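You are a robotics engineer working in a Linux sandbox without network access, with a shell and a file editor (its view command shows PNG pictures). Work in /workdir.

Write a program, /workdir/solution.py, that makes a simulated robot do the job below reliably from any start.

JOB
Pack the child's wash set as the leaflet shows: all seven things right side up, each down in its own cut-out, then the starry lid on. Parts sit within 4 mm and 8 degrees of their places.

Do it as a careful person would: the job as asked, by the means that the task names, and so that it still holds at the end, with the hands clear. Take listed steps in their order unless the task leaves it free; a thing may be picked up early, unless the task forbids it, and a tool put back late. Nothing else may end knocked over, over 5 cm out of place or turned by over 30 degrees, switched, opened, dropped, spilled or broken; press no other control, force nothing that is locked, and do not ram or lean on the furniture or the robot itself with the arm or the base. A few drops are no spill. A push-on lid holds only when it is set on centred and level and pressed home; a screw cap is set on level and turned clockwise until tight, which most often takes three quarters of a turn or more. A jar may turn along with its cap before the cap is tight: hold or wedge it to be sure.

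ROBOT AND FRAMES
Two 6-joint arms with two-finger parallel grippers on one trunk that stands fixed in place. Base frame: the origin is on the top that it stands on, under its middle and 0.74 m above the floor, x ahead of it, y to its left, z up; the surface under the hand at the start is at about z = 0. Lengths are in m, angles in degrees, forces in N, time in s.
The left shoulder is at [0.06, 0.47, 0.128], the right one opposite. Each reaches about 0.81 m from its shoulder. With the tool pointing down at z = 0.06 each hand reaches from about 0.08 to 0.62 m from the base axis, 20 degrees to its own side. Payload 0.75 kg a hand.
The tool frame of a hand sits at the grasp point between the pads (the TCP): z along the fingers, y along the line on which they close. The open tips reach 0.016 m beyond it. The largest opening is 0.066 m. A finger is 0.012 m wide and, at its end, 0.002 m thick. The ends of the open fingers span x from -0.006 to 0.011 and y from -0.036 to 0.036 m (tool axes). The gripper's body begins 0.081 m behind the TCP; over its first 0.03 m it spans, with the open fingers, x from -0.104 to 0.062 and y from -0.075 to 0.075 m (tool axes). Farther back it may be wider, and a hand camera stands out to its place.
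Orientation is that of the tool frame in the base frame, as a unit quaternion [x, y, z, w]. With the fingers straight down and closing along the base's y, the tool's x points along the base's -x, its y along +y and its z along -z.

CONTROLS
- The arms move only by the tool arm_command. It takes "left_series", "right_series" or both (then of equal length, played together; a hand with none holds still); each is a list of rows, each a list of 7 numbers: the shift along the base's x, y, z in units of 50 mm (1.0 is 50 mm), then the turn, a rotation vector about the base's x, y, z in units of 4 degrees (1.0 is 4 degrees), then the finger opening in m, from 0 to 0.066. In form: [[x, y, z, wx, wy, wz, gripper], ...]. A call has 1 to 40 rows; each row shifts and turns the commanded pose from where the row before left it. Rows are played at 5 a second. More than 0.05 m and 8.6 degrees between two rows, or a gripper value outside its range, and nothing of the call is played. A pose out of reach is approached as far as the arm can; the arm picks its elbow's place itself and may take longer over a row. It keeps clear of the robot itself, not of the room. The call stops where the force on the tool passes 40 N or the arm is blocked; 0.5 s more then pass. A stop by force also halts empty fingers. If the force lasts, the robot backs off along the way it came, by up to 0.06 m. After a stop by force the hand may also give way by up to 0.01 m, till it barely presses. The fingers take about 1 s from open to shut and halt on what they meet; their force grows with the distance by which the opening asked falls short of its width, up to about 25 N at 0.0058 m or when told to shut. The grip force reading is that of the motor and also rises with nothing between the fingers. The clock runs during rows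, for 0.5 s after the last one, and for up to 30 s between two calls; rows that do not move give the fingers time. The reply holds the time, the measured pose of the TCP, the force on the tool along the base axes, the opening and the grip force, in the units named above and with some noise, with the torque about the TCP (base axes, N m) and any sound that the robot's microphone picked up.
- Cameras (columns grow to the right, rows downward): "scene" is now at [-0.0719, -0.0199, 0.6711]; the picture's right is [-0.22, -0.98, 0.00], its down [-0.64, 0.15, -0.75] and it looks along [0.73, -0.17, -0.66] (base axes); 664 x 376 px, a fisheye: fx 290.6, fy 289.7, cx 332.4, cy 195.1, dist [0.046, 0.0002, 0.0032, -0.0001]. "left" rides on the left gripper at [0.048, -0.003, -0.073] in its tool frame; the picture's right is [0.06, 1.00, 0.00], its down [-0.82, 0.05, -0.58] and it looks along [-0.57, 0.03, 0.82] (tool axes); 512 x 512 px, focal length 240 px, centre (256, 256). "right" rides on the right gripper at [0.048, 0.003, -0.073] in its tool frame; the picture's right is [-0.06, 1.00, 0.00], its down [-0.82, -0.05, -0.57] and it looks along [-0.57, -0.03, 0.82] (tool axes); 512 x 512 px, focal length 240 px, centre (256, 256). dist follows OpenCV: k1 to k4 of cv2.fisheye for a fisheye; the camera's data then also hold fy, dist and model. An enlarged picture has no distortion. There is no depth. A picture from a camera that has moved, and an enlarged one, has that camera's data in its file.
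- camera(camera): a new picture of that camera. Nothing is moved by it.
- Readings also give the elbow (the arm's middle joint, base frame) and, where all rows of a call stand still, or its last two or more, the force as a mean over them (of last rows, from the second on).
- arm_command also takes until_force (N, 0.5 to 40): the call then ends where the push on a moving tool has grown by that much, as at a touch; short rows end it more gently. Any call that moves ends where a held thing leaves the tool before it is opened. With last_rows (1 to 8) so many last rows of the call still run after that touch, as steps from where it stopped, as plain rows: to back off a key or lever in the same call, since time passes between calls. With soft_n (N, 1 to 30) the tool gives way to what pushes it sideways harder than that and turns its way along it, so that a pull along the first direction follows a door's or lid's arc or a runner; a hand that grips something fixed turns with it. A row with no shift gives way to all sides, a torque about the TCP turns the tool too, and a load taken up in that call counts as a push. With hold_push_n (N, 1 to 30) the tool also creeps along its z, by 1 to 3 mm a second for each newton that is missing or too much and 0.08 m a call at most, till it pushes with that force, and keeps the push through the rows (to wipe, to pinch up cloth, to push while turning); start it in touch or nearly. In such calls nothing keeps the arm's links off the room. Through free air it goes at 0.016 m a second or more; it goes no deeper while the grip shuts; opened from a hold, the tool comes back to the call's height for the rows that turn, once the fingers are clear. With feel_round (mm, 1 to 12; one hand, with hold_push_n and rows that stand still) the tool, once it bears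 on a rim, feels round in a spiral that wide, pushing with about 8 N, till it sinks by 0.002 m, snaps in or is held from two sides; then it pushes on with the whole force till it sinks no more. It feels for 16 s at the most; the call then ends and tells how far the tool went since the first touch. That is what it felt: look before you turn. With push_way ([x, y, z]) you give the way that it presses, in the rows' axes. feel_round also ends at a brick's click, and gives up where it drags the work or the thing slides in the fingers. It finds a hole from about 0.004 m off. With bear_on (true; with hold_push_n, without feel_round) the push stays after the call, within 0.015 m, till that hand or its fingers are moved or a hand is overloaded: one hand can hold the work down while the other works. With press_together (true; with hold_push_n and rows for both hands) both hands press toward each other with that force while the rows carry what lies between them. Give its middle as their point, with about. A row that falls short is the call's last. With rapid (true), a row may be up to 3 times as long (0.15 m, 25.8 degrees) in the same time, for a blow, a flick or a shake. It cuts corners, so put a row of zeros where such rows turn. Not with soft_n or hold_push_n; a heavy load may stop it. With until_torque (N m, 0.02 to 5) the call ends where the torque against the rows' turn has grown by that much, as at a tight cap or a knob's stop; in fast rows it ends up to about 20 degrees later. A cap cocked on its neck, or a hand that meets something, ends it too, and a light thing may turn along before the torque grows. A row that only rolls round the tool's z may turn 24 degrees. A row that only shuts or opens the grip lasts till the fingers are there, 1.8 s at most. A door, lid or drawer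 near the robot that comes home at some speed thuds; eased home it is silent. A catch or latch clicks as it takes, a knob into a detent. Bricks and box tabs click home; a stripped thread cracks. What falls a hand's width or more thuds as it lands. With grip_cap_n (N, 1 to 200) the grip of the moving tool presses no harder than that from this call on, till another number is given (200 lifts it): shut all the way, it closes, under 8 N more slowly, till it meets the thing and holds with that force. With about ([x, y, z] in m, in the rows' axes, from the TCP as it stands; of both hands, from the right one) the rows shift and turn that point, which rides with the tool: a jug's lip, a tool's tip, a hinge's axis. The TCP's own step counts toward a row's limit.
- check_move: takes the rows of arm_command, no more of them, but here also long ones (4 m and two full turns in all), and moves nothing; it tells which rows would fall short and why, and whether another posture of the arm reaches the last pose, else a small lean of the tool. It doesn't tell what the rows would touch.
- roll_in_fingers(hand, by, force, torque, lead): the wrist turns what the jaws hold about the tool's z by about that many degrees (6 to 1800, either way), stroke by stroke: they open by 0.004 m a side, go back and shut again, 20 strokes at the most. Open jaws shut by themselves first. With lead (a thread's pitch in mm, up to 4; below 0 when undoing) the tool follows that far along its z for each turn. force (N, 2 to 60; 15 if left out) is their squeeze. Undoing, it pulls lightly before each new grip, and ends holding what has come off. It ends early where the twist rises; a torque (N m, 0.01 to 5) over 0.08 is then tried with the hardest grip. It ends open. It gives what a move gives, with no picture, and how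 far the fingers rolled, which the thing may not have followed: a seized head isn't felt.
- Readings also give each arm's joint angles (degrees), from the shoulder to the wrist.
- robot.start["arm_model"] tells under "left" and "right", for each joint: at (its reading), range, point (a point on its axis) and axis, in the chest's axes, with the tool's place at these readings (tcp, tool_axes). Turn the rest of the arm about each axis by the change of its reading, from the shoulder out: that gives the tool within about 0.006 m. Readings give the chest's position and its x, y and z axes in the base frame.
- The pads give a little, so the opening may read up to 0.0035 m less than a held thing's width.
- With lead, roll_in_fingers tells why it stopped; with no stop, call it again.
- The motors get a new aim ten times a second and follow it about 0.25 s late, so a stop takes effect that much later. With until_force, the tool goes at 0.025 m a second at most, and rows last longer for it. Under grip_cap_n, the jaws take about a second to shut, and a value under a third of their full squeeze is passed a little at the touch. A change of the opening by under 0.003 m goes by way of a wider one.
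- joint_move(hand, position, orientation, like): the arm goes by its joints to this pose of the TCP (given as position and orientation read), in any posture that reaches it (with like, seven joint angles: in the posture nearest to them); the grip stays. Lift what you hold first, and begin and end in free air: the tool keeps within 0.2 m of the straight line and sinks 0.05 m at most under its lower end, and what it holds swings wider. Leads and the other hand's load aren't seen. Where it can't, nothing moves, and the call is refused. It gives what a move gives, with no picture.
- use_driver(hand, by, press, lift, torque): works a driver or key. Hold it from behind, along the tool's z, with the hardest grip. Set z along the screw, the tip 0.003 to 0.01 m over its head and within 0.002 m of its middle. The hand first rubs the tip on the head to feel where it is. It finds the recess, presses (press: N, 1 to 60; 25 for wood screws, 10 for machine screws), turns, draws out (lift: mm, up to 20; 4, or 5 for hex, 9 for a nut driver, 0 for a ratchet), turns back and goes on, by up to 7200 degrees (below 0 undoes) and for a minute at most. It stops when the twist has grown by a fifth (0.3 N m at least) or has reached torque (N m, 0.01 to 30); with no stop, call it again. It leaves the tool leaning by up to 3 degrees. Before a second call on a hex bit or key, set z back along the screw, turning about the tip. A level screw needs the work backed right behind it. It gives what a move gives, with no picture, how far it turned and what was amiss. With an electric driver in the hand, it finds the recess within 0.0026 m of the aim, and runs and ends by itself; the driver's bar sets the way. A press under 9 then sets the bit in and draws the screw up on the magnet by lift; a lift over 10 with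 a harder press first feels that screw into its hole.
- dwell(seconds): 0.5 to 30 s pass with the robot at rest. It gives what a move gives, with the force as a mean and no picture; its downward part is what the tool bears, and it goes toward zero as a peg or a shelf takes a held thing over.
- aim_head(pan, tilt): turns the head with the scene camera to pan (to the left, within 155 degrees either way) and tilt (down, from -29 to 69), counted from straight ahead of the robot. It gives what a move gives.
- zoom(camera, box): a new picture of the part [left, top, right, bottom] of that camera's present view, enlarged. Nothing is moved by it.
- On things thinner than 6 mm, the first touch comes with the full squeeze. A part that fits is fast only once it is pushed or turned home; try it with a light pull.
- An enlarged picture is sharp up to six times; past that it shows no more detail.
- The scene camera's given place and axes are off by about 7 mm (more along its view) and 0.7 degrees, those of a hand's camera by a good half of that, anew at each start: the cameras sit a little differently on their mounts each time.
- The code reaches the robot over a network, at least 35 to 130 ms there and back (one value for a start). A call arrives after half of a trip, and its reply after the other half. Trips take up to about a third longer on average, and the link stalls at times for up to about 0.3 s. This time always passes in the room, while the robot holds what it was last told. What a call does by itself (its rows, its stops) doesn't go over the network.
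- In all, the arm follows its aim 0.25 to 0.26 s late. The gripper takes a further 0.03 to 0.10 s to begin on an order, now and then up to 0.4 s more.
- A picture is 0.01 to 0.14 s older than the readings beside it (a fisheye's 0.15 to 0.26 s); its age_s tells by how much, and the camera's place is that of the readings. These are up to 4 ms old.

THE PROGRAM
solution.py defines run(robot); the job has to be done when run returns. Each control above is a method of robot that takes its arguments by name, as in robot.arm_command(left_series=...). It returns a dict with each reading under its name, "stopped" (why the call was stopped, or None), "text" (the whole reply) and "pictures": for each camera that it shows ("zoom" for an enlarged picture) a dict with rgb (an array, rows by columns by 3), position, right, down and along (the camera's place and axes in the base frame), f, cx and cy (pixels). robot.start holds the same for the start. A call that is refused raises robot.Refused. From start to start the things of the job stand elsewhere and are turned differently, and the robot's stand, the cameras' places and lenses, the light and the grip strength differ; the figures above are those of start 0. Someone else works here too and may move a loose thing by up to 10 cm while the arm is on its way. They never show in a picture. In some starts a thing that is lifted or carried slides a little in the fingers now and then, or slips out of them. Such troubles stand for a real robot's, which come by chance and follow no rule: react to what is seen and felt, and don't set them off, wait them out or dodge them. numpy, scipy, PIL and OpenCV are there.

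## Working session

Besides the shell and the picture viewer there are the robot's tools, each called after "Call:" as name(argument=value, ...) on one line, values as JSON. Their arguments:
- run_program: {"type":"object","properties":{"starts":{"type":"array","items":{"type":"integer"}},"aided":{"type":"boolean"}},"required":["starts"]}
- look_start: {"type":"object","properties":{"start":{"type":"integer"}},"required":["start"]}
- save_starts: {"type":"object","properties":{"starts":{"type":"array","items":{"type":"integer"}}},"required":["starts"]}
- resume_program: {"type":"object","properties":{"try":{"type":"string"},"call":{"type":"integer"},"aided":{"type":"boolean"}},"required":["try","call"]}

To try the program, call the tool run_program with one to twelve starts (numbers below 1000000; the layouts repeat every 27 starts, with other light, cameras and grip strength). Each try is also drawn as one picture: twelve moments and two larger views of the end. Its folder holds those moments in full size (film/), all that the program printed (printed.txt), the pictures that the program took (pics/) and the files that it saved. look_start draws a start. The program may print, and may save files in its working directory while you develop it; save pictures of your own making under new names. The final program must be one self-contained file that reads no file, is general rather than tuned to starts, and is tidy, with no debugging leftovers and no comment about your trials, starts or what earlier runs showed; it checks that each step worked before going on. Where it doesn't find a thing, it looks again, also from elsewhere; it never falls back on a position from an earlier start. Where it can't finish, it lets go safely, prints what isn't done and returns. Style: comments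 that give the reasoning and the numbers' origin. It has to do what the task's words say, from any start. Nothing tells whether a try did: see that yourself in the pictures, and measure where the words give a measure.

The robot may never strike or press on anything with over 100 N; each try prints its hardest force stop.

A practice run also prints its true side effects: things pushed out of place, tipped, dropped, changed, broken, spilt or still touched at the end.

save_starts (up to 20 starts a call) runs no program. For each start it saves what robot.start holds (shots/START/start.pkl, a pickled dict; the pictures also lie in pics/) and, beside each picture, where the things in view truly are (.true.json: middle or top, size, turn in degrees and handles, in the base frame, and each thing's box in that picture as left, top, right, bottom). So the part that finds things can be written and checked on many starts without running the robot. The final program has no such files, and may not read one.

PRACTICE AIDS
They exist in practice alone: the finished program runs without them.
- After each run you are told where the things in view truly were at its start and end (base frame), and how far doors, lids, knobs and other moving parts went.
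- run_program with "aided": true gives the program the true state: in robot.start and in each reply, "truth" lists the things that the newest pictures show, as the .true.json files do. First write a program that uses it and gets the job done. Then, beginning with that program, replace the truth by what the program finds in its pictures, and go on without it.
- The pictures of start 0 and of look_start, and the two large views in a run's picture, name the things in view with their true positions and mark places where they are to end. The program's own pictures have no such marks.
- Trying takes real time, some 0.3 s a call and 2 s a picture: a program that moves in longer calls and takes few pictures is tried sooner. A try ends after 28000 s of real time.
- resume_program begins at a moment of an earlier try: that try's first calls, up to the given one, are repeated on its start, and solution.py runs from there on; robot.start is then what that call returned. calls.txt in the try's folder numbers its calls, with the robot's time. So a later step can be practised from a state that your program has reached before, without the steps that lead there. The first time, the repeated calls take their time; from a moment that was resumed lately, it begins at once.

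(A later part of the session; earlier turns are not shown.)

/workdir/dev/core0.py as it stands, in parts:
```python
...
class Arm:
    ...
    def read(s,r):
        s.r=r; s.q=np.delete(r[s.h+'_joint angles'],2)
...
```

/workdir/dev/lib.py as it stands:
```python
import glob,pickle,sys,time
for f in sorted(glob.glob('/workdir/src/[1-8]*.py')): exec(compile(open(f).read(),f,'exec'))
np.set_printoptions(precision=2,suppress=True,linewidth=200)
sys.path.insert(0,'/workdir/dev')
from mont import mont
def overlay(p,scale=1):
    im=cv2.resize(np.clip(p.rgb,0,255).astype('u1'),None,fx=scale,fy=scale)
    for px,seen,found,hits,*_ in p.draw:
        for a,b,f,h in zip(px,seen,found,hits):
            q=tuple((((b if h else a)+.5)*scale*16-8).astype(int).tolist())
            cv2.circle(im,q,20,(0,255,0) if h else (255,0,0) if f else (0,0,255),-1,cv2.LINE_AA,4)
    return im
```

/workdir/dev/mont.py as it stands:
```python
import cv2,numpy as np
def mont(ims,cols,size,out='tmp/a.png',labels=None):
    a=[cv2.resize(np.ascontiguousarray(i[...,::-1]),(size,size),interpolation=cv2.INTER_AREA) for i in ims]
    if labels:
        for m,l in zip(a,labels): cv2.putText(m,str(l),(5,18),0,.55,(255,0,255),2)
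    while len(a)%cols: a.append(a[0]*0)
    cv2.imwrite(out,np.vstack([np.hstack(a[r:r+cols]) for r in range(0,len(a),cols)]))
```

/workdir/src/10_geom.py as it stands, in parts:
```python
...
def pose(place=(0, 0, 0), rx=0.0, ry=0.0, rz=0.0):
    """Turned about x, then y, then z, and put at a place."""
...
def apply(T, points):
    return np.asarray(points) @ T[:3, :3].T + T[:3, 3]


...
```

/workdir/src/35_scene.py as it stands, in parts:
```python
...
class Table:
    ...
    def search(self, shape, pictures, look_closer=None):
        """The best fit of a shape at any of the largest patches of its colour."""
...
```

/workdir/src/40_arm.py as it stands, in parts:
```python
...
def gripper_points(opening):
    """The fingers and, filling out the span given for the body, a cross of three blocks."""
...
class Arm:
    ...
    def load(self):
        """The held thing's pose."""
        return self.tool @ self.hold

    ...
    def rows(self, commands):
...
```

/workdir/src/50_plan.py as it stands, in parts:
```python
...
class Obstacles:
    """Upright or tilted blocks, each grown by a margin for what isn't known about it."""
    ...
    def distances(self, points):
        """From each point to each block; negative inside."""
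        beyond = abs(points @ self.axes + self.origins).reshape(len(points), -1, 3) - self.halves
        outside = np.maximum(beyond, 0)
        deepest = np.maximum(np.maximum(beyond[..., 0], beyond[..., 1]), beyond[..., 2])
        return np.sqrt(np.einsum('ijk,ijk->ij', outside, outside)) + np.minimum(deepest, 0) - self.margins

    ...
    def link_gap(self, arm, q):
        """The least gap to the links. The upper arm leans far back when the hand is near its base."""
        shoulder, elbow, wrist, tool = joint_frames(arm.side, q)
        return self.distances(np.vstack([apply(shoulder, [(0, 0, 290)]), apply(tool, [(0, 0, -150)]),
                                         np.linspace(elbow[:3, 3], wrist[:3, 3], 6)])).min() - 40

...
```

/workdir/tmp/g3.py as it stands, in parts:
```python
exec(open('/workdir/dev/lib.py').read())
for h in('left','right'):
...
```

```bash
cd /workdir && cat > tmp/g6.py <<'EOF'
exec(open('/workdir/dev/lib.py').read())
import re
D=pickle.load(open('runs/020_start3/checks.pkl','rb'))
print(Counter(re.sub(r'[-\d.]+','',d[4]['text'])[:110] for d in D).most_common(12))
class Tb: edges={'left':2000,'far':2000,'right':2000}; leaflet=None; box_place=None; places={}
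class A: pass
ob=Obstacles(Tb); rows=[]
for side,T,q,op,r in D:
    m=re.search(r'row 5: ([^;]*); short by ([\d.]+) m and ([\d.]+)',r['text']); short=1000*float(m[2]) if m else 0
    a=A(); a.side=side; P=apply(T,gripper_points(op)); d=ob.distances(P)[:,1:].min(); base=np.linalg.norm(T[:2,3]-[60,470*side])<270
    rows.append((base,d,ob.link_gap(a,q),short,bool(re.search('row [1-4]',r['text'])),*q))
R=np.array(rows,float)
for base in(1,0):
    print('near base' if base else 'near pole')
    for lo,hi in zip([-200,-40,-20,-10,-4,0,5,10,20,30,45,60],[-40,-20,-10,-4,0,5,10,20,30,45,60,300]):
        s=R[(R[:,0]==base)&(R[:,1]>=lo)&(R[:,1]<hi)]
        print(lo,hi,len(s),(s[:,3]>0).sum(),np.sort(s[s[:,3]>0,3])[::-1][:14])
for r in R[(R[:,1]>-4)&(R[:,3]>0)]: print(r)
EOF
python3 tmp/g6.py
```

```text
[('every row is in reach', 599), ("left hand would fall short: row  (row : the arm would meet the robot's body; short by  m and  degrees; no clea", 124), ("left hand would fall short: row ,  (row : the arm would meet the robot's body; short by  m and  degrees; no cl", 91), ("right hand would fall short: row  (row : the arm would meet the robot's body; short by  m and  degrees; no cle", 52), ("right hand would fall short: row ,  (row : the arm would meet the robot's body; short by  m and  degrees; no c", 28), ("left hand would fall short: row  (row : the arm would meet the robot's body; short by  m and  degrees; another", 3), ("right hand would fall short: row  (row : the arm would meet the robot's body; short by  m and  degrees; anothe", 1), ('left hand would fall short: row  (row : joint  at its end ( is at the shoulder); short by  m and  degrees; ano', 1), ("left hand would fall short: row ,  (row : the arm would meet the robot's body; short by  m and  degrees; anoth", 1)]
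near base
-200 -40 47 13 [62. 57. 44. 40. 33. 30. 27. 25. 23. 22. 19. 11.  9.]
-40 -20 83 39 [63. 62. 62. 62. 61. 61. 61. 59. 59. 56. 56. 55. 54. 50.]
-20 -10 40 23 [62. 62. 61. 61. 60. 60. 60. 57. 56. 56. 53. 49. 43. 35.]
-10 -4 26 17 [61. 51. 50. 49. 41. 39. 36. 34. 31. 23. 15. 15. 14. 13.]
-4 0 21 12 [61. 61. 47. 41. 30. 26. 21. 20. 14. 14. 11.  9.]
0 5 24 17 [48. 44. 42. 39. 39. 35. 32. 31. 30. 22. 20. 16. 14. 11.]
5 10 22 10 [34. 31. 26. 20. 19. 13. 11. 11. 10.  6.]
10 20 36 8 [37. 33. 22. 17. 14. 12. 10.  7.]
20 30 42 1 [11.]
30 45 63 0 []
45 60 60 0 []
60 300 136 0 []
near pole
-200 -40 7 2 [61.  5.]
-40 -20 66 27 [58. 58. 57. 56. 55. 50. 49. 49. 41. 39. 37. 35. 34. 30.]
-20 -10 31 9 [41. 40. 39. 38. 35. 34. 29. 20.  6.]
-10 -4 20 1 [23.]
-4 0 13 0 []
0 5 14 0 []
5 10 13 0 []
10 20 20 0 []
20 30 16 0 []
30 45 29 0 []
45 60 24 0 []
60 300 47 0 []
[   1.      2.06   68.03   14.      0.     -1.21  -27.19  146.48    8.53   83.33 -161.46]
[  1.    -2.48   2.2   20.     0.     8.26 -40.43 165.58 -24.53  38.46  56.55]
[  1.    18.71  50.73   7.     0.    86.22 -26.42 154.62   8.59  47.17 122.53]
[  1.     4.03  46.09  22.     0.    60.44 -22.95 156.09 -31.8   50.46 109.01]
[  1.     0.98  60.31  30.     0.   -28.98 -17.6  152.84 -20.7   49.87 115.46]
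[  1.    11.04  68.39  12.     0.    87.83 -33.98 147.44  -5.06  72.98 144.45]
[  1.     0.38  54.93  31.     0.    67.17 -23.63 152.69  -8.89  54.67 -59.6 ]
[   1.     15.38   64.08   37.      0.    -27.26  -17.85  151.5     8.44   51.22 -130.28]
[   1.     11.38   93.17   14.      0.    -55.88  -14.72  141.3    12.47   87.54 -162.84]
[  1.    -0.98  64.92  26.     0.   -44.69 -20.89 150.63  -7.45  55.62 134.27]
[   1.      3.57   59.68   35.      0.     25.64  -18.56  152.1     6.81   52.57 -141.87]
[  1.    -0.5   72.82  61.     0.   113.5  -10.16 148.57 -16.59  61.89 152.22]
[  1.     3.66  79.43  11.     0.    46.89 -24.98 144.92 -15.3   79.37 145.79]
[  1.    -2.39  64.02  21.     0.   -42.49 -20.83 150.59  -5.59  56.86 147.47]
[  1.    -0.87  37.9   41.     0.   -34.85 -20.75 157.99  32.86  48.53  64.91]
[  1.    10.24  55.17  17.     0.    67.94 -21.19 153.67  -0.    47.52 104.52]
[  1.    11.55  73.88  10.     0.   -50.24 -31.03 146.91  15.39  71.44  60.03]
[   1.     -2.2    60.99   30.      0.     53.77  -18.25  151.84    6.63   52.63 -143.08]
[  1.    -3.37  70.58  11.     0.    53.47 -26.81 146.22 -11.59  81.98 154.5 ]
[  1.    -1.88  60.02   9.     0.    15.09 -36.24 149.9   16.97  69.4   75.86]
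[  1.     7.07  69.69  10.     0.   -10.99 -13.48 149.17   6.42  59.51  16.47]
[   1.     15.82   86.17   22.      0.    -19.02   -2.11  145.68   23.92   67.54 -155.81]
[  1.    -3.62  57.45  14.     0.   114.51 -36.65 150.11 -16.34  71.42 -69.4 ]
[  1.     5.28  -5.35  20.     0.   -26.54 -36.86 169.28  52.59  30.67 -85.94]
[  1.     9.29  56.43  34.     0.    75.84 -17.96 153.14  18.97  52.27  56.23]
[  1.    -3.74  40.7   47.     0.   125.84 -15.52 156.02 -36.4   62.68 140.04]
[  1.     1.29  54.22  48.     0.    26.28 -19.69 153.01  -5.94  53.27 147.24]
[  1.     1.96  41.08  42.     0.    12.   -20.05 157.46 -33.09  48.15 114.73]
[  1.     1.63  54.91  16.     0.   -54.39 -21.25 153.72  -0.    47.53  55.14]
[   1.     20.18   81.93   11.      0.    -25.44  -27.36  144.52    9.13   76.37 -149.2 ]
[  1.    -0.2   33.47  14.     0.    24.24 -26.74 159.54  19.93  38.55 114.86]
[  1.     4.91  46.67  39.     0.    54.07 -21.73 155.19 -29.19  55.02 119.51]
[  1.     8.87  51.48  19.     0.    74.18 -22.07 154.33   0.    47.74 -82.73]
[  1.     1.81  57.1   11.     0.    72.71 -19.31 152.71  -7.93  51.9  -46.09]
[  1.     9.34  70.1    6.     0.     2.97 -32.42 147.75  16.01  70.77  64.72]
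[  1.     7.3   67.77  11.     0.   -20.55 -35.38 148.23  -8.56  68.29 -80.18]
[  1.     1.35  20.51   5.     0.    95.77 -27.94 162.8  -34.95  37.98  86.63]
[  1.     1.46  20.86  39.     0.     0.88 -31.17 160.69   6.44  44.02 -38.42]
[  1.    -2.24  40.38  61.     0.     7.44 -12.19 157.03 -40.04  57.77 140.93]
[  1.     6.21  51.91  31.     0.    93.24 -25.55 153.56  -0.    51.99  91.  ]
[  1.     7.17  58.68  11.     0.   -21.3  -39.01 149.72   0.    69.29 -43.43]
[  1.     2.42  25.59  32.     0.   -32.05 -33.84 159.     7.03  49.06 -45.97]
[  1.     8.63  81.08  13.     0.   -33.1  -17.84 144.07 -17.31  86.05 155.9 ]
[  1.     2.92  68.31   9.     0.    58.36 -27.39 146.61 -11.2   82.34 -24.63]
[  1.     1.97  24.46  20.     0.    -0.14 -30.24 160.17   5.02  42.95 -28.82]
[  1.    11.65  64.16  33.     0.   104.33 -15.74 151.24 -16.44  54.57 -46.03]
[  1.     6.65  39.77  26.     0.   -19.26 -29.45 156.53  -8.21  48.02  54.94]
[  1.     1.51  57.09  44.     0.    27.22 -22.95 152.2   -8.36  55.18 -53.98]
```

```bash
cd /workdir && cat > tmp/g7.py <<'EOF'
exec(open('/workdir/dev/lib.py').read())
import re
from scipy.optimize import differential_evolution as de
D=pickle.load(open('runs/020_start3/checks.pkl','rb')); S=[];Y=[]
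for side,T,q,op,r in D:
    if np.linalg.norm(T[:2,3]-[60,470*side])>270: continue
    m=re.search(r'row 5: ([^;]*); short by ([\d.]+) m',r['text']); Y.append(1000*float(m[2]) if m else 0)
    P=apply(T,gripper_points(op))-[60,470*side,0]
    S.append((P,apply(pose(rz=side*q[0]),P),np.degrees(np.arctan2(T[1,3]-470*side,T[0,3]-60))*side))
Y=np.array(Y); P=np.array([s[0] for s in S]); Q=np.array([s[1] for s in S]); AZ=np.array([s[2] for s in S])
def box(P,lo,hi):
    b=abs(P-(np.array(lo)+hi)/2)-(np.array(hi)-lo)/2
    return (np.linalg.norm(np.maximum(b,0),axis=-1)+np.minimum(b.max(-1),0)).min(1)
def rep(name,g):
    bad=Y>0; th=g[bad].max(); print(name,'threshold for none missed %.0f'%th,'rejected good',(g[~bad]<=th).sum(),'of',(~bad).sum(),'bad',bad.sum(), 'top bad',np.sort(g[bad])[::-1][:6])
for H in(100,130,160,190,220,260): rep('cyl %d'%H,box(P,(0,0,0),(0,0,H)))
def loss(x,f):
    g=f(x); bad=Y>0; return (1/(1+np.exp(-np.clip(g[bad]/2,-30,30)))).sum()*3+(1/(1+np.exp(np.clip(g[~bad]/2,-30,30)))).sum()
for name,f,b in(('rot box',lambda x:box(Q,(-50,-x[1],0),(x[0],x[1],x[2]))-x[3],[(0,120),(0,120),(60,300),(0,100)]),
   ('rot box+plate',lambda x:np.minimum(box(Q,(-50,-x[1],0),(x[0],x[1],x[2]))-x[3],box(P,(-x[4],-x[4],0),(x[4],x[4],x[5]))-x[6]),[(0,120),(0,120),(60,300),(0,100),(0,120),(0,100),(0,120)]),
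   ('cyl+plate',lambda x:np.minimum(box(P,(0,0,0),(0,0,x[0]))-x[1],box(P,(-x[2],-x[2],0),(x[2],x[2],x[3]))-x[4]),[(60,300),(0,130),(0,120),(0,100),(0,120)])):
    r=de(loss,b,args=(f,),seed=0,maxiter=25,popsize=8); g=f(r.x); print(name,r.x,r.fun,'false accept',(g[Y>0]>0).sum(),np.sort(Y[(g>0)&(Y>0)]),'false reject',(g[Y==0]<=0).sum())
EOF
python3 tmp/g7.py
```

```text
cyl 100 threshold for none missed 111 rejected good 148 of 460 bad 140 top bad [110.69 110.3  108.07 106.61 102.82 101.92]
cyl 130 threshold for none missed 110 rejected good 157 of 460 bad 140 top bad [110.49 102.64 100.18  99.66  99.34  98.75]
cyl 160 threshold for none missed 110 rejected good 165 of 460 bad 140 top bad [110.49 102.64  99.66  99.34  98.75  98.08]
cyl 190 threshold for none missed 110 rejected good 167 of 460 bad 140 top bad [110.49 102.64  99.66  99.34  98.75  98.08]
cyl 220 threshold for none missed 110 rejected good 167 of 460 bad 140 top bad [110.49 102.64  99.66  99.34  98.75  98.08]
cyl 260 threshold for none missed 110 rejected good 167 of 460 bad 140 top bad [110.49 102.64  99.66  99.34  98.75  98.08]
rot box [113.65  98.51  83.43   6.05] 138.6382063582277 false accept 1 [9.] false reject 126
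rot box+plate [ 29.44  38.79 201.43  45.51  35.22  73.34  68.66] 139.87539686123426 false accept 2 [10. 22.] false reject 128
cyl+plate [212.22  82.17  20.8   30.84 103.93] 144.7671608848646 false accept 1 [7.] false reject 134
```

```bash
cd /workdir && cat >> tmp/g7.py <<'EOF'
print()
G=gripper_points(66); nf=22*4
parts={'fingers':list(range(nf))+list(range(nf+24,nf+46)),'rail':list(range(nf,nf+8))+list(range(nf+46,len(G))),'camera':range(nf+8,nf+16),'bracket':range(nf+16,nf+24)}
def f(x):
    return np.min([box(Q[:,list(ix)],(-30,-x[1],0),(x[0],x[1],x[2]))-x[3+k] for k,ix in enumerate(parts.values())],0)
r=de(loss,[(0,80),(0,80),(60,300)]+[(-50,130)]*4,args=(f,),seed=0,maxiter=40,popsize=8); g=f(r.x); print(r.x,r.fun,'false accept',(g[Y>0]>0).sum(),np.sort(Y[(g>0)&(Y>0)]),'false reject',(g[Y==0]<=0).sum())
J=np.array([d[2] for d in D if np.linalg.norm(d[1][:2,3]-[60,470*d[0]])<=270])
for lo in range(120,172,4):
    s=(J[:,2]>=lo)&(J[:,2]<lo+4); print(lo,s.sum(),(Y[s]>0).sum())
EOF
python3 tmp/g7.py | tail -15
```

```text
[42.71 49.86 79.18 75.27 19.31 -0.65 30.78] 127.14688674298809 false accept 1 [10.] false reject 120
120 8 0
124 11 0
128 22 0
132 44 0
136 61 0
140 71 1
144 74 12
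148 73 27
152 79 36
156 68 29
160 53 21
164 28 9
168 7 5
```

```bash
cd /workdir && grep -v -E "settle|search (box|lid|cream|bath)" runs/018_start46/log.txt | awk '$1>225' | grep -v -E " box " | cut -c1-150 | head -120
```

```text
 225.4 held shampoo 0.92 110 [-0.4 -0.0 -4.4 -0.1 2.1 0.4] sd [0.1 0.1 0.1 0.3 0.2 0.1] 39.20
 229.9   down 8.00 0.30
 231.3   down 2.00 -0.32
 232.8   down -4.00 3.42
 234.4   down -10.00 9.39
 237.7 travel left [300.0 380.0 300.0] via None gap 21.48 of 8 rows 26
 244.0 search shampoo 0.66 1.00 137 [99.1 -92.2 12.2] 59.45 tilt 0.37
 244.0 search soap carton 0.69 0.73 122 [232.4 482.2 11.9] -74.89 tilt 0.03
 244.0 MOVE shampoo right 0.21 True lean 0.37 opening 58 goal [267.0 -67.7 5.0 0.0 0.0 -89.2]
 244.0 travel right [99.2 -92.9 93.2] via None gap 13.21 of 8 rows 38
 254.6 sight shampoo 0.73 0.95 130 [-2.6 4.5 -3.3 -0.0 0.0 -0.1]
 256.7 track shampoo 0.92 126 [1.5 -0.6 1.3 0.2 0.1 -0.0]
 259.6 track shampoo 0.93 127 [-0.9 -0.3 -0.6 0.1 0.3 -0.1]
 265.0 gripped shampoo 38.90 [-0.2 -0.1 1.7 0.2 -0.3 0.0]
 267.0 held shampoo 0.90 106 [0.6 0.1 0.9 0.3 -0.3 -0.1] sd [0.1 0.1 0.1 0.3 0.1 0.1] 38.90
 267.0 travel right [266.8 -57.1 90.5] via None gap 12.60 of 8 rows 24
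 273.1 held shampoo 0.91 107 [-0.3 -0.0 -2.5 -0.2 1.4 -0.1] sd [0.1 0.1 0.2 0.4 0.2 0.1] 38.90
 273.1   lined 3.91 [3.8 -2.2 43.5 -0.9 1.0 -0.2]
 278.7 held shampoo 0.91 107 [-0.3 0.1 -0.3 0.0 0.4 -0.0] sd [0.1 0.2 0.2 0.4 0.2 0.1] 38.90
 278.7   lined 0.64 [-0.5 -0.1 2.7 -0.7 1.6 0.4]
 284.0 held shampoo 0.91 107 [-0.0 0.1 -0.1 -0.0 0.1 0.0] sd [0.1 0.2 0.2 0.4 0.2 0.1] 38.90
 284.0   lined 0.17 [-0.2 0.0 0.7 -0.6 0.0 0.0]
 286.1 held shampoo 0.91 106 [-0.1 0.1 -0.1 -0.0 0.0 0.0] sd [0.1 0.2 0.2 0.4 0.2 0.1] 38.90
 286.1   lowered 1.76 [-0.4 0.0 0.4 -1.2 -1.2 0.0] [-4.7, -8.6, -0.2]
 289.2 seat shampoo 0.96 132 [0.8 -0.8 -0.4 -2.4 -1.4 -0.0]
 289.2 travel right [300.0 -420.0 300.0] via None gap 29.07 of 8 rows 19
 294.4 search soap carton 0.69 0.74 123 [232.3 482.1 12.1] -75.00 tilt 0.05
 294.4 MOVE soap carton left 0.20 True lean 0.05 opening 62 goal [207.0 77.5 5.0 0.0 0.0 -89.2]
 294.4 travel left [232.9 479.7 93.0] via None gap 24.55 of 8 rows 13
 300.1 sight soap carton 0.87 0.68 71 [-0.1 15.1 -2.6 2.2 0.6 1.2]
 300.1 MOVE soap carton left 0.21 True lean 2.22 opening 62 goal [207.0 77.5 5.0 0.0 0.0 -89.2]
 300.1 travel left [244.2 482.5 94.1] via None gap 28.14 of 8 rows 2
 302.1 sight soap carton 0.83 0.53 55 [0.3 -0.4 -4.6 0.5 -0.3 0.1]
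 305.7 track soap carton 0.45 47 [-1.2 -2.4 0.2 0.6 0.4 0.4]
 307.4 track soap carton 0.57 59 [-0.5 -1.2 0.2 0.0 0.2 0.2]
 309.0 gripped soap carton 43.20 [-0.7 -0.5 -0.3 0.3 0.1 0.1]
 311.6 SETBACK the left arm was stopped: stopped in row 7 (left hand): the held thing left the tool; the commanded pose is now the measured one
 313.4 travel left [300.0 380.0 300.0] via None gap 30.57 of 8 rows 13
 317.1 search soap carton 0.70 0.99 165 [229.1 481.4 14.0] -81.94 tilt 0.72
 317.1 MOVE soap carton left 0.19 True lean 0.72 opening 62 goal [207.0 77.5 5.0 0.0 0.0 90.8]
 317.1 travel left [229.8 484.1 93.3] via None gap 26.85 of 8 rows 17
 323.6 sight soap carton 0.90 0.88 92 [-6.4 14.4 -3.6 0.0 3.6 1.2]
 323.6 MOVE soap carton left 0.21 True lean 3.66 opening 62 goal [207.0 77.5 5.0 0.0 0.0 90.8]
 323.6 travel left [243.2 490.8 95.3] via None gap 33.93 of 8 rows 2
 325.7 sight soap carton 0.82 0.72 75 [1.1 0.4 -5.9 2.2 -0.5 -0.6]
 338.0 track soap carton 0.88 91 [0.0 -2.2 0.6 0.8 -1.9 0.6]
 345.8 track soap carton 0.73 76 [0.8 -1.3 -2.6 0.8 -0.0 0.2]
 356.6 gripped soap carton 0.20 [0.3 20.4 0.1 53.3 -5.7 -0.6]
 356.6 SETBACK the fingers closed to 0 mm on the soap carton
 359.9 travel left [300.0 380.0 300.0] via None gap 20.56 of 8 rows 20
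 365.0 search soap carton 0.75 0.98 164 [207.8 478.8 14.7] -84.38 tilt 0.73
 365.0 MOVE soap carton left 1.84 False lean 18.25 opening 62 goal [380.0 280.0 0.0 0.0 0.0 -30.0]
 365.0 travel left [220.4 473.1 94.4] via None gap 30.47 of 8 rows 15
 376.9 sight soap carton 0.70 0.73 61 [-0.2 11.8 -8.0 1.5 0.6 -0.1]
 397.7 track soap carton 0.77 64 [-2.2 1.8 1.1 1.4 -0.1 0.8]
 412.3 track soap carton 0.29 24 [2.0 0.0 -1.5 -0.5 0.1 -0.2]
 429.2 gripped soap carton 0.00 [-9.1 -27.4 -28.1 -12.6 4.5 0.9]
 429.2 SETBACK the fingers closed to 0 mm on the soap carton
 431.9 travel left [300.0 380.0 300.0] via None gap 22.11 of 8 rows 15
 436.1 search soap carton 0.75 0.98 164 [207.8 478.8 14.7] -84.40 tilt 0.67
 436.1 MOVE soap carton left 2.01 False lean 18.07 opening 52 goal [420.0 240.0 0.0 0.0 0.0 -30.0]
 436.1 travel left [219.7 481.9 95.8] via None gap 33.16 of 8 rows 15
 447.8 sight soap carton 0.57 0.51 37 [-13.6 22.6 -3.2 3.1 2.2 1.0]
 447.8 MOVE soap carton left 1.21 True lean 3.32 opening 62 goal [207.0 77.5 5.0 0.0 0.0 90.8]
 447.8 travel left [224.7 495.5 95.2] via None gap 14.41 of 8 rows 29
 462.1 sight soap carton 0.79 0.73 93 [7.4 -7.5 -8.4 -2.2 -1.5 -0.7]
 483.4 track soap carton 0.29 12 [-0.1 1.0 0.2 0.0 0.4 0.1]
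 498.0 SETBACK the left arm was stopped: stopped in row 13 (left hand): the force on the tool passed its limit at 40 N (the readings are from after th
 501.7 travel left [300.0 380.0 300.0] via None gap -11.41 of -20.41 rows 28
 508.4 search soap carton 0.75 0.97 162 [208.0 479.4 13.9] -84.34 tilt 0.71
 508.4 MOVE soap carton left 2.01 False lean 18.08 opening 52 goal [420.0 240.0 0.0 0.0 0.0 -30.0]
 508.4 travel left [220.0 482.6 95.8] via None gap 29.39 of 8 rows 15
 520.0 sight soap carton 0.46 0.73 86 [-18.3 20.1 -3.4 -63.4 56.1 70.5]
 520.0 MOVE soap carton left 3.57 False lean 45.29 opening 62 goal [300.0 240.0 0.0 0.0 0.0 0.0]
 520.0 travel left [248.6 509.6 108.9] via None gap 3.34 of 0.23 rows 18
 533.0 sight soap carton 0.55 0.53 63 [-11.0 -5.3 1.7 -22.9 -1.9 -171.0]
 533.0 MOVE soap carton left 4.82 False lean 45.02 opening 62 goal [300.0 240.0 0.0 0.0 0.0 180.0]
 533.0 travel left [249.6 496.6 110.1] via None gap 22.24 of 8 rows 3
 542.3 sight soap carton 0.63 0.48 57 [1.2 5.3 0.2 -3.6 0.6 -173.1]
 542.3 SETBACK I can't make out how the soap carton lies
 542.3 travel left [300.0 380.0 300.0] via None gap 29.93 of 8 rows 9
 552.0 search soap carton 0.75 0.99 165 [208.0 479.4 14.0] -84.33 tilt 0.71
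 552.0 MOVE soap carton left 2.01 False lean 18.07 opening 52 goal [420.0 240.0 0.0 0.0 0.0 -30.0]
 552.0 travel left [220.0 482.6 95.8] via None gap 29.42 of 8 rows 15
 569.1 sight soap carton 0.38 0.72 73 [-19.5 14.8 10.7 -68.3 60.0 68.3]
 569.1 MOVE soap carton left 4.02 False lean 45.31 opening 62 goal [300.0 240.0 0.0 0.0 0.0 0.0]
 569.1 travel left [243.3 510.7 108.2] via None gap 6.31 of 3.30 rows 18
 582.0 sight soap carton 0.49 0.58 45 [-2.0 -4.8 3.5 0.0 3.3 6.7]
 591.8 track soap carton 0.02 2 [0.1 -0.6 0.2 0.0 0.2 0.0]
 593.6 track soap carton 0.04 3 [-0.4 -0.2 -1.0 0.0 0.0 0.0]
 596.9 gripped soap carton 0.00 [0.1 -0.5 0.7 0.1 0.8 -0.3]
 596.9 SETBACK the fingers closed to 0 mm on the soap carton
 601.2 travel left [300.0 380.0 300.0] via None gap 45.31 of 8 rows 9
 604.0 search soap carton 0.74 1.00 167 [207.9 479.4 14.0] -84.32 tilt 0.74
 604.0 MOVE soap carton left 2.01 False lean 18.10 opening 52 goal [420.0 240.0 0.0 0.0 0.0 -30.0]
 604.0 travel left [220.0 482.5 95.8] via None gap 33.70 of 8 rows 15
 614.4 sight soap carton 0.40 0.80 82 [-20.5 11.1 22.7 -69.8 61.8 67.4]
 614.4 MOVE soap carton left 5.20 False lean 45.29 opening 62 goal [300.0 240.0 0.0 0.0 0.0 0.0]
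 614.4 travel left [239.8 511.0 107.7] via None gap 6.63 of 3.64 rows 18
 628.0 sight soap carton 0.49 0.53 62 [-4.3 -6.4 6.3 -1.0 5.8 6.5]
 628.0 MOVE soap carton left 5.69 False lean 45.01 opening 62 goal [300.0 240.0 0.0 0.0 0.0 0.0]
 628.0 travel left [247.4 497.8 106.0] via None gap 23.84 of 8 rows 3
 637.3 sight soap carton 0.67 0.52 57 [-4.9 -6.0 24.2 8.9 -178.4 0.5]
 637.3 SETBACK I can't make out how the soap carton lies
 637.3 travel left [300.0 380.0 300.0] via None gap 27.25 of 8 rows 10
 647.0 search soap carton 0.75 0.99 166 [208.0 479.4 14.0] -84.33 tilt 0.70
 647.0 MOVE soap carton left 2.01 False lean 18.09 opening 52 goal [420.0 240.0 0.0 0.0 0.0 -30.0]
 647.0 travel left [220.0 482.6 95.8] via None gap 29.45 of 8 rows 15
 664.5 sight soap carton 0.35 0.76 78 [-21.5 35.1 24.8 69.0 -75.6 73.4]
 664.5 MOVE soap carton left 8.42 False lean 6.34 opening 62 goal [312.0 240.0 31.0 -0.0 -90.0 -0.0]
 664.5 travel left [230.4 511.9 113.6] via None gap 8.06 of 5.10 rows 16
 676.4 sight soap carton 0.77 0.77 60 [6.4 -3.7 11.7 -0.3 2.7 -7.9]
 676.4 MOVE soap carton left 8.38 False lean 1.56 opening 62 goal [312.0 240.0 31.0 -0.0 -90.0 -0.0]
 676.4 travel left [220.2 496.8 113.2] via None gap 25.17 of 8 rows 3
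 685.4 sight soap carton 0.81 0.58 68 [-5.8 -6.0 24.0 -178.9 10.0 -9.2]
 685.4 SETBACK I can't make out how the soap carton lies
 685.4 travel left [300.0 380.0 300.0] via None gap 39.76 of 8 rows 10
 695.5 search soap carton 0.75 0.99 165 [208.0 479.4 13.9] -84.35 tilt 0.67
 695.5 MOVE cream tin left 0.16 True lean 7.90 opening 66 goal [208.1 -1.5 5.0 0.0 0.0 -59.2]
 695.5 travel left [61.3 92.8 95.6] via None gap 14.60 of 8 rows 19
```

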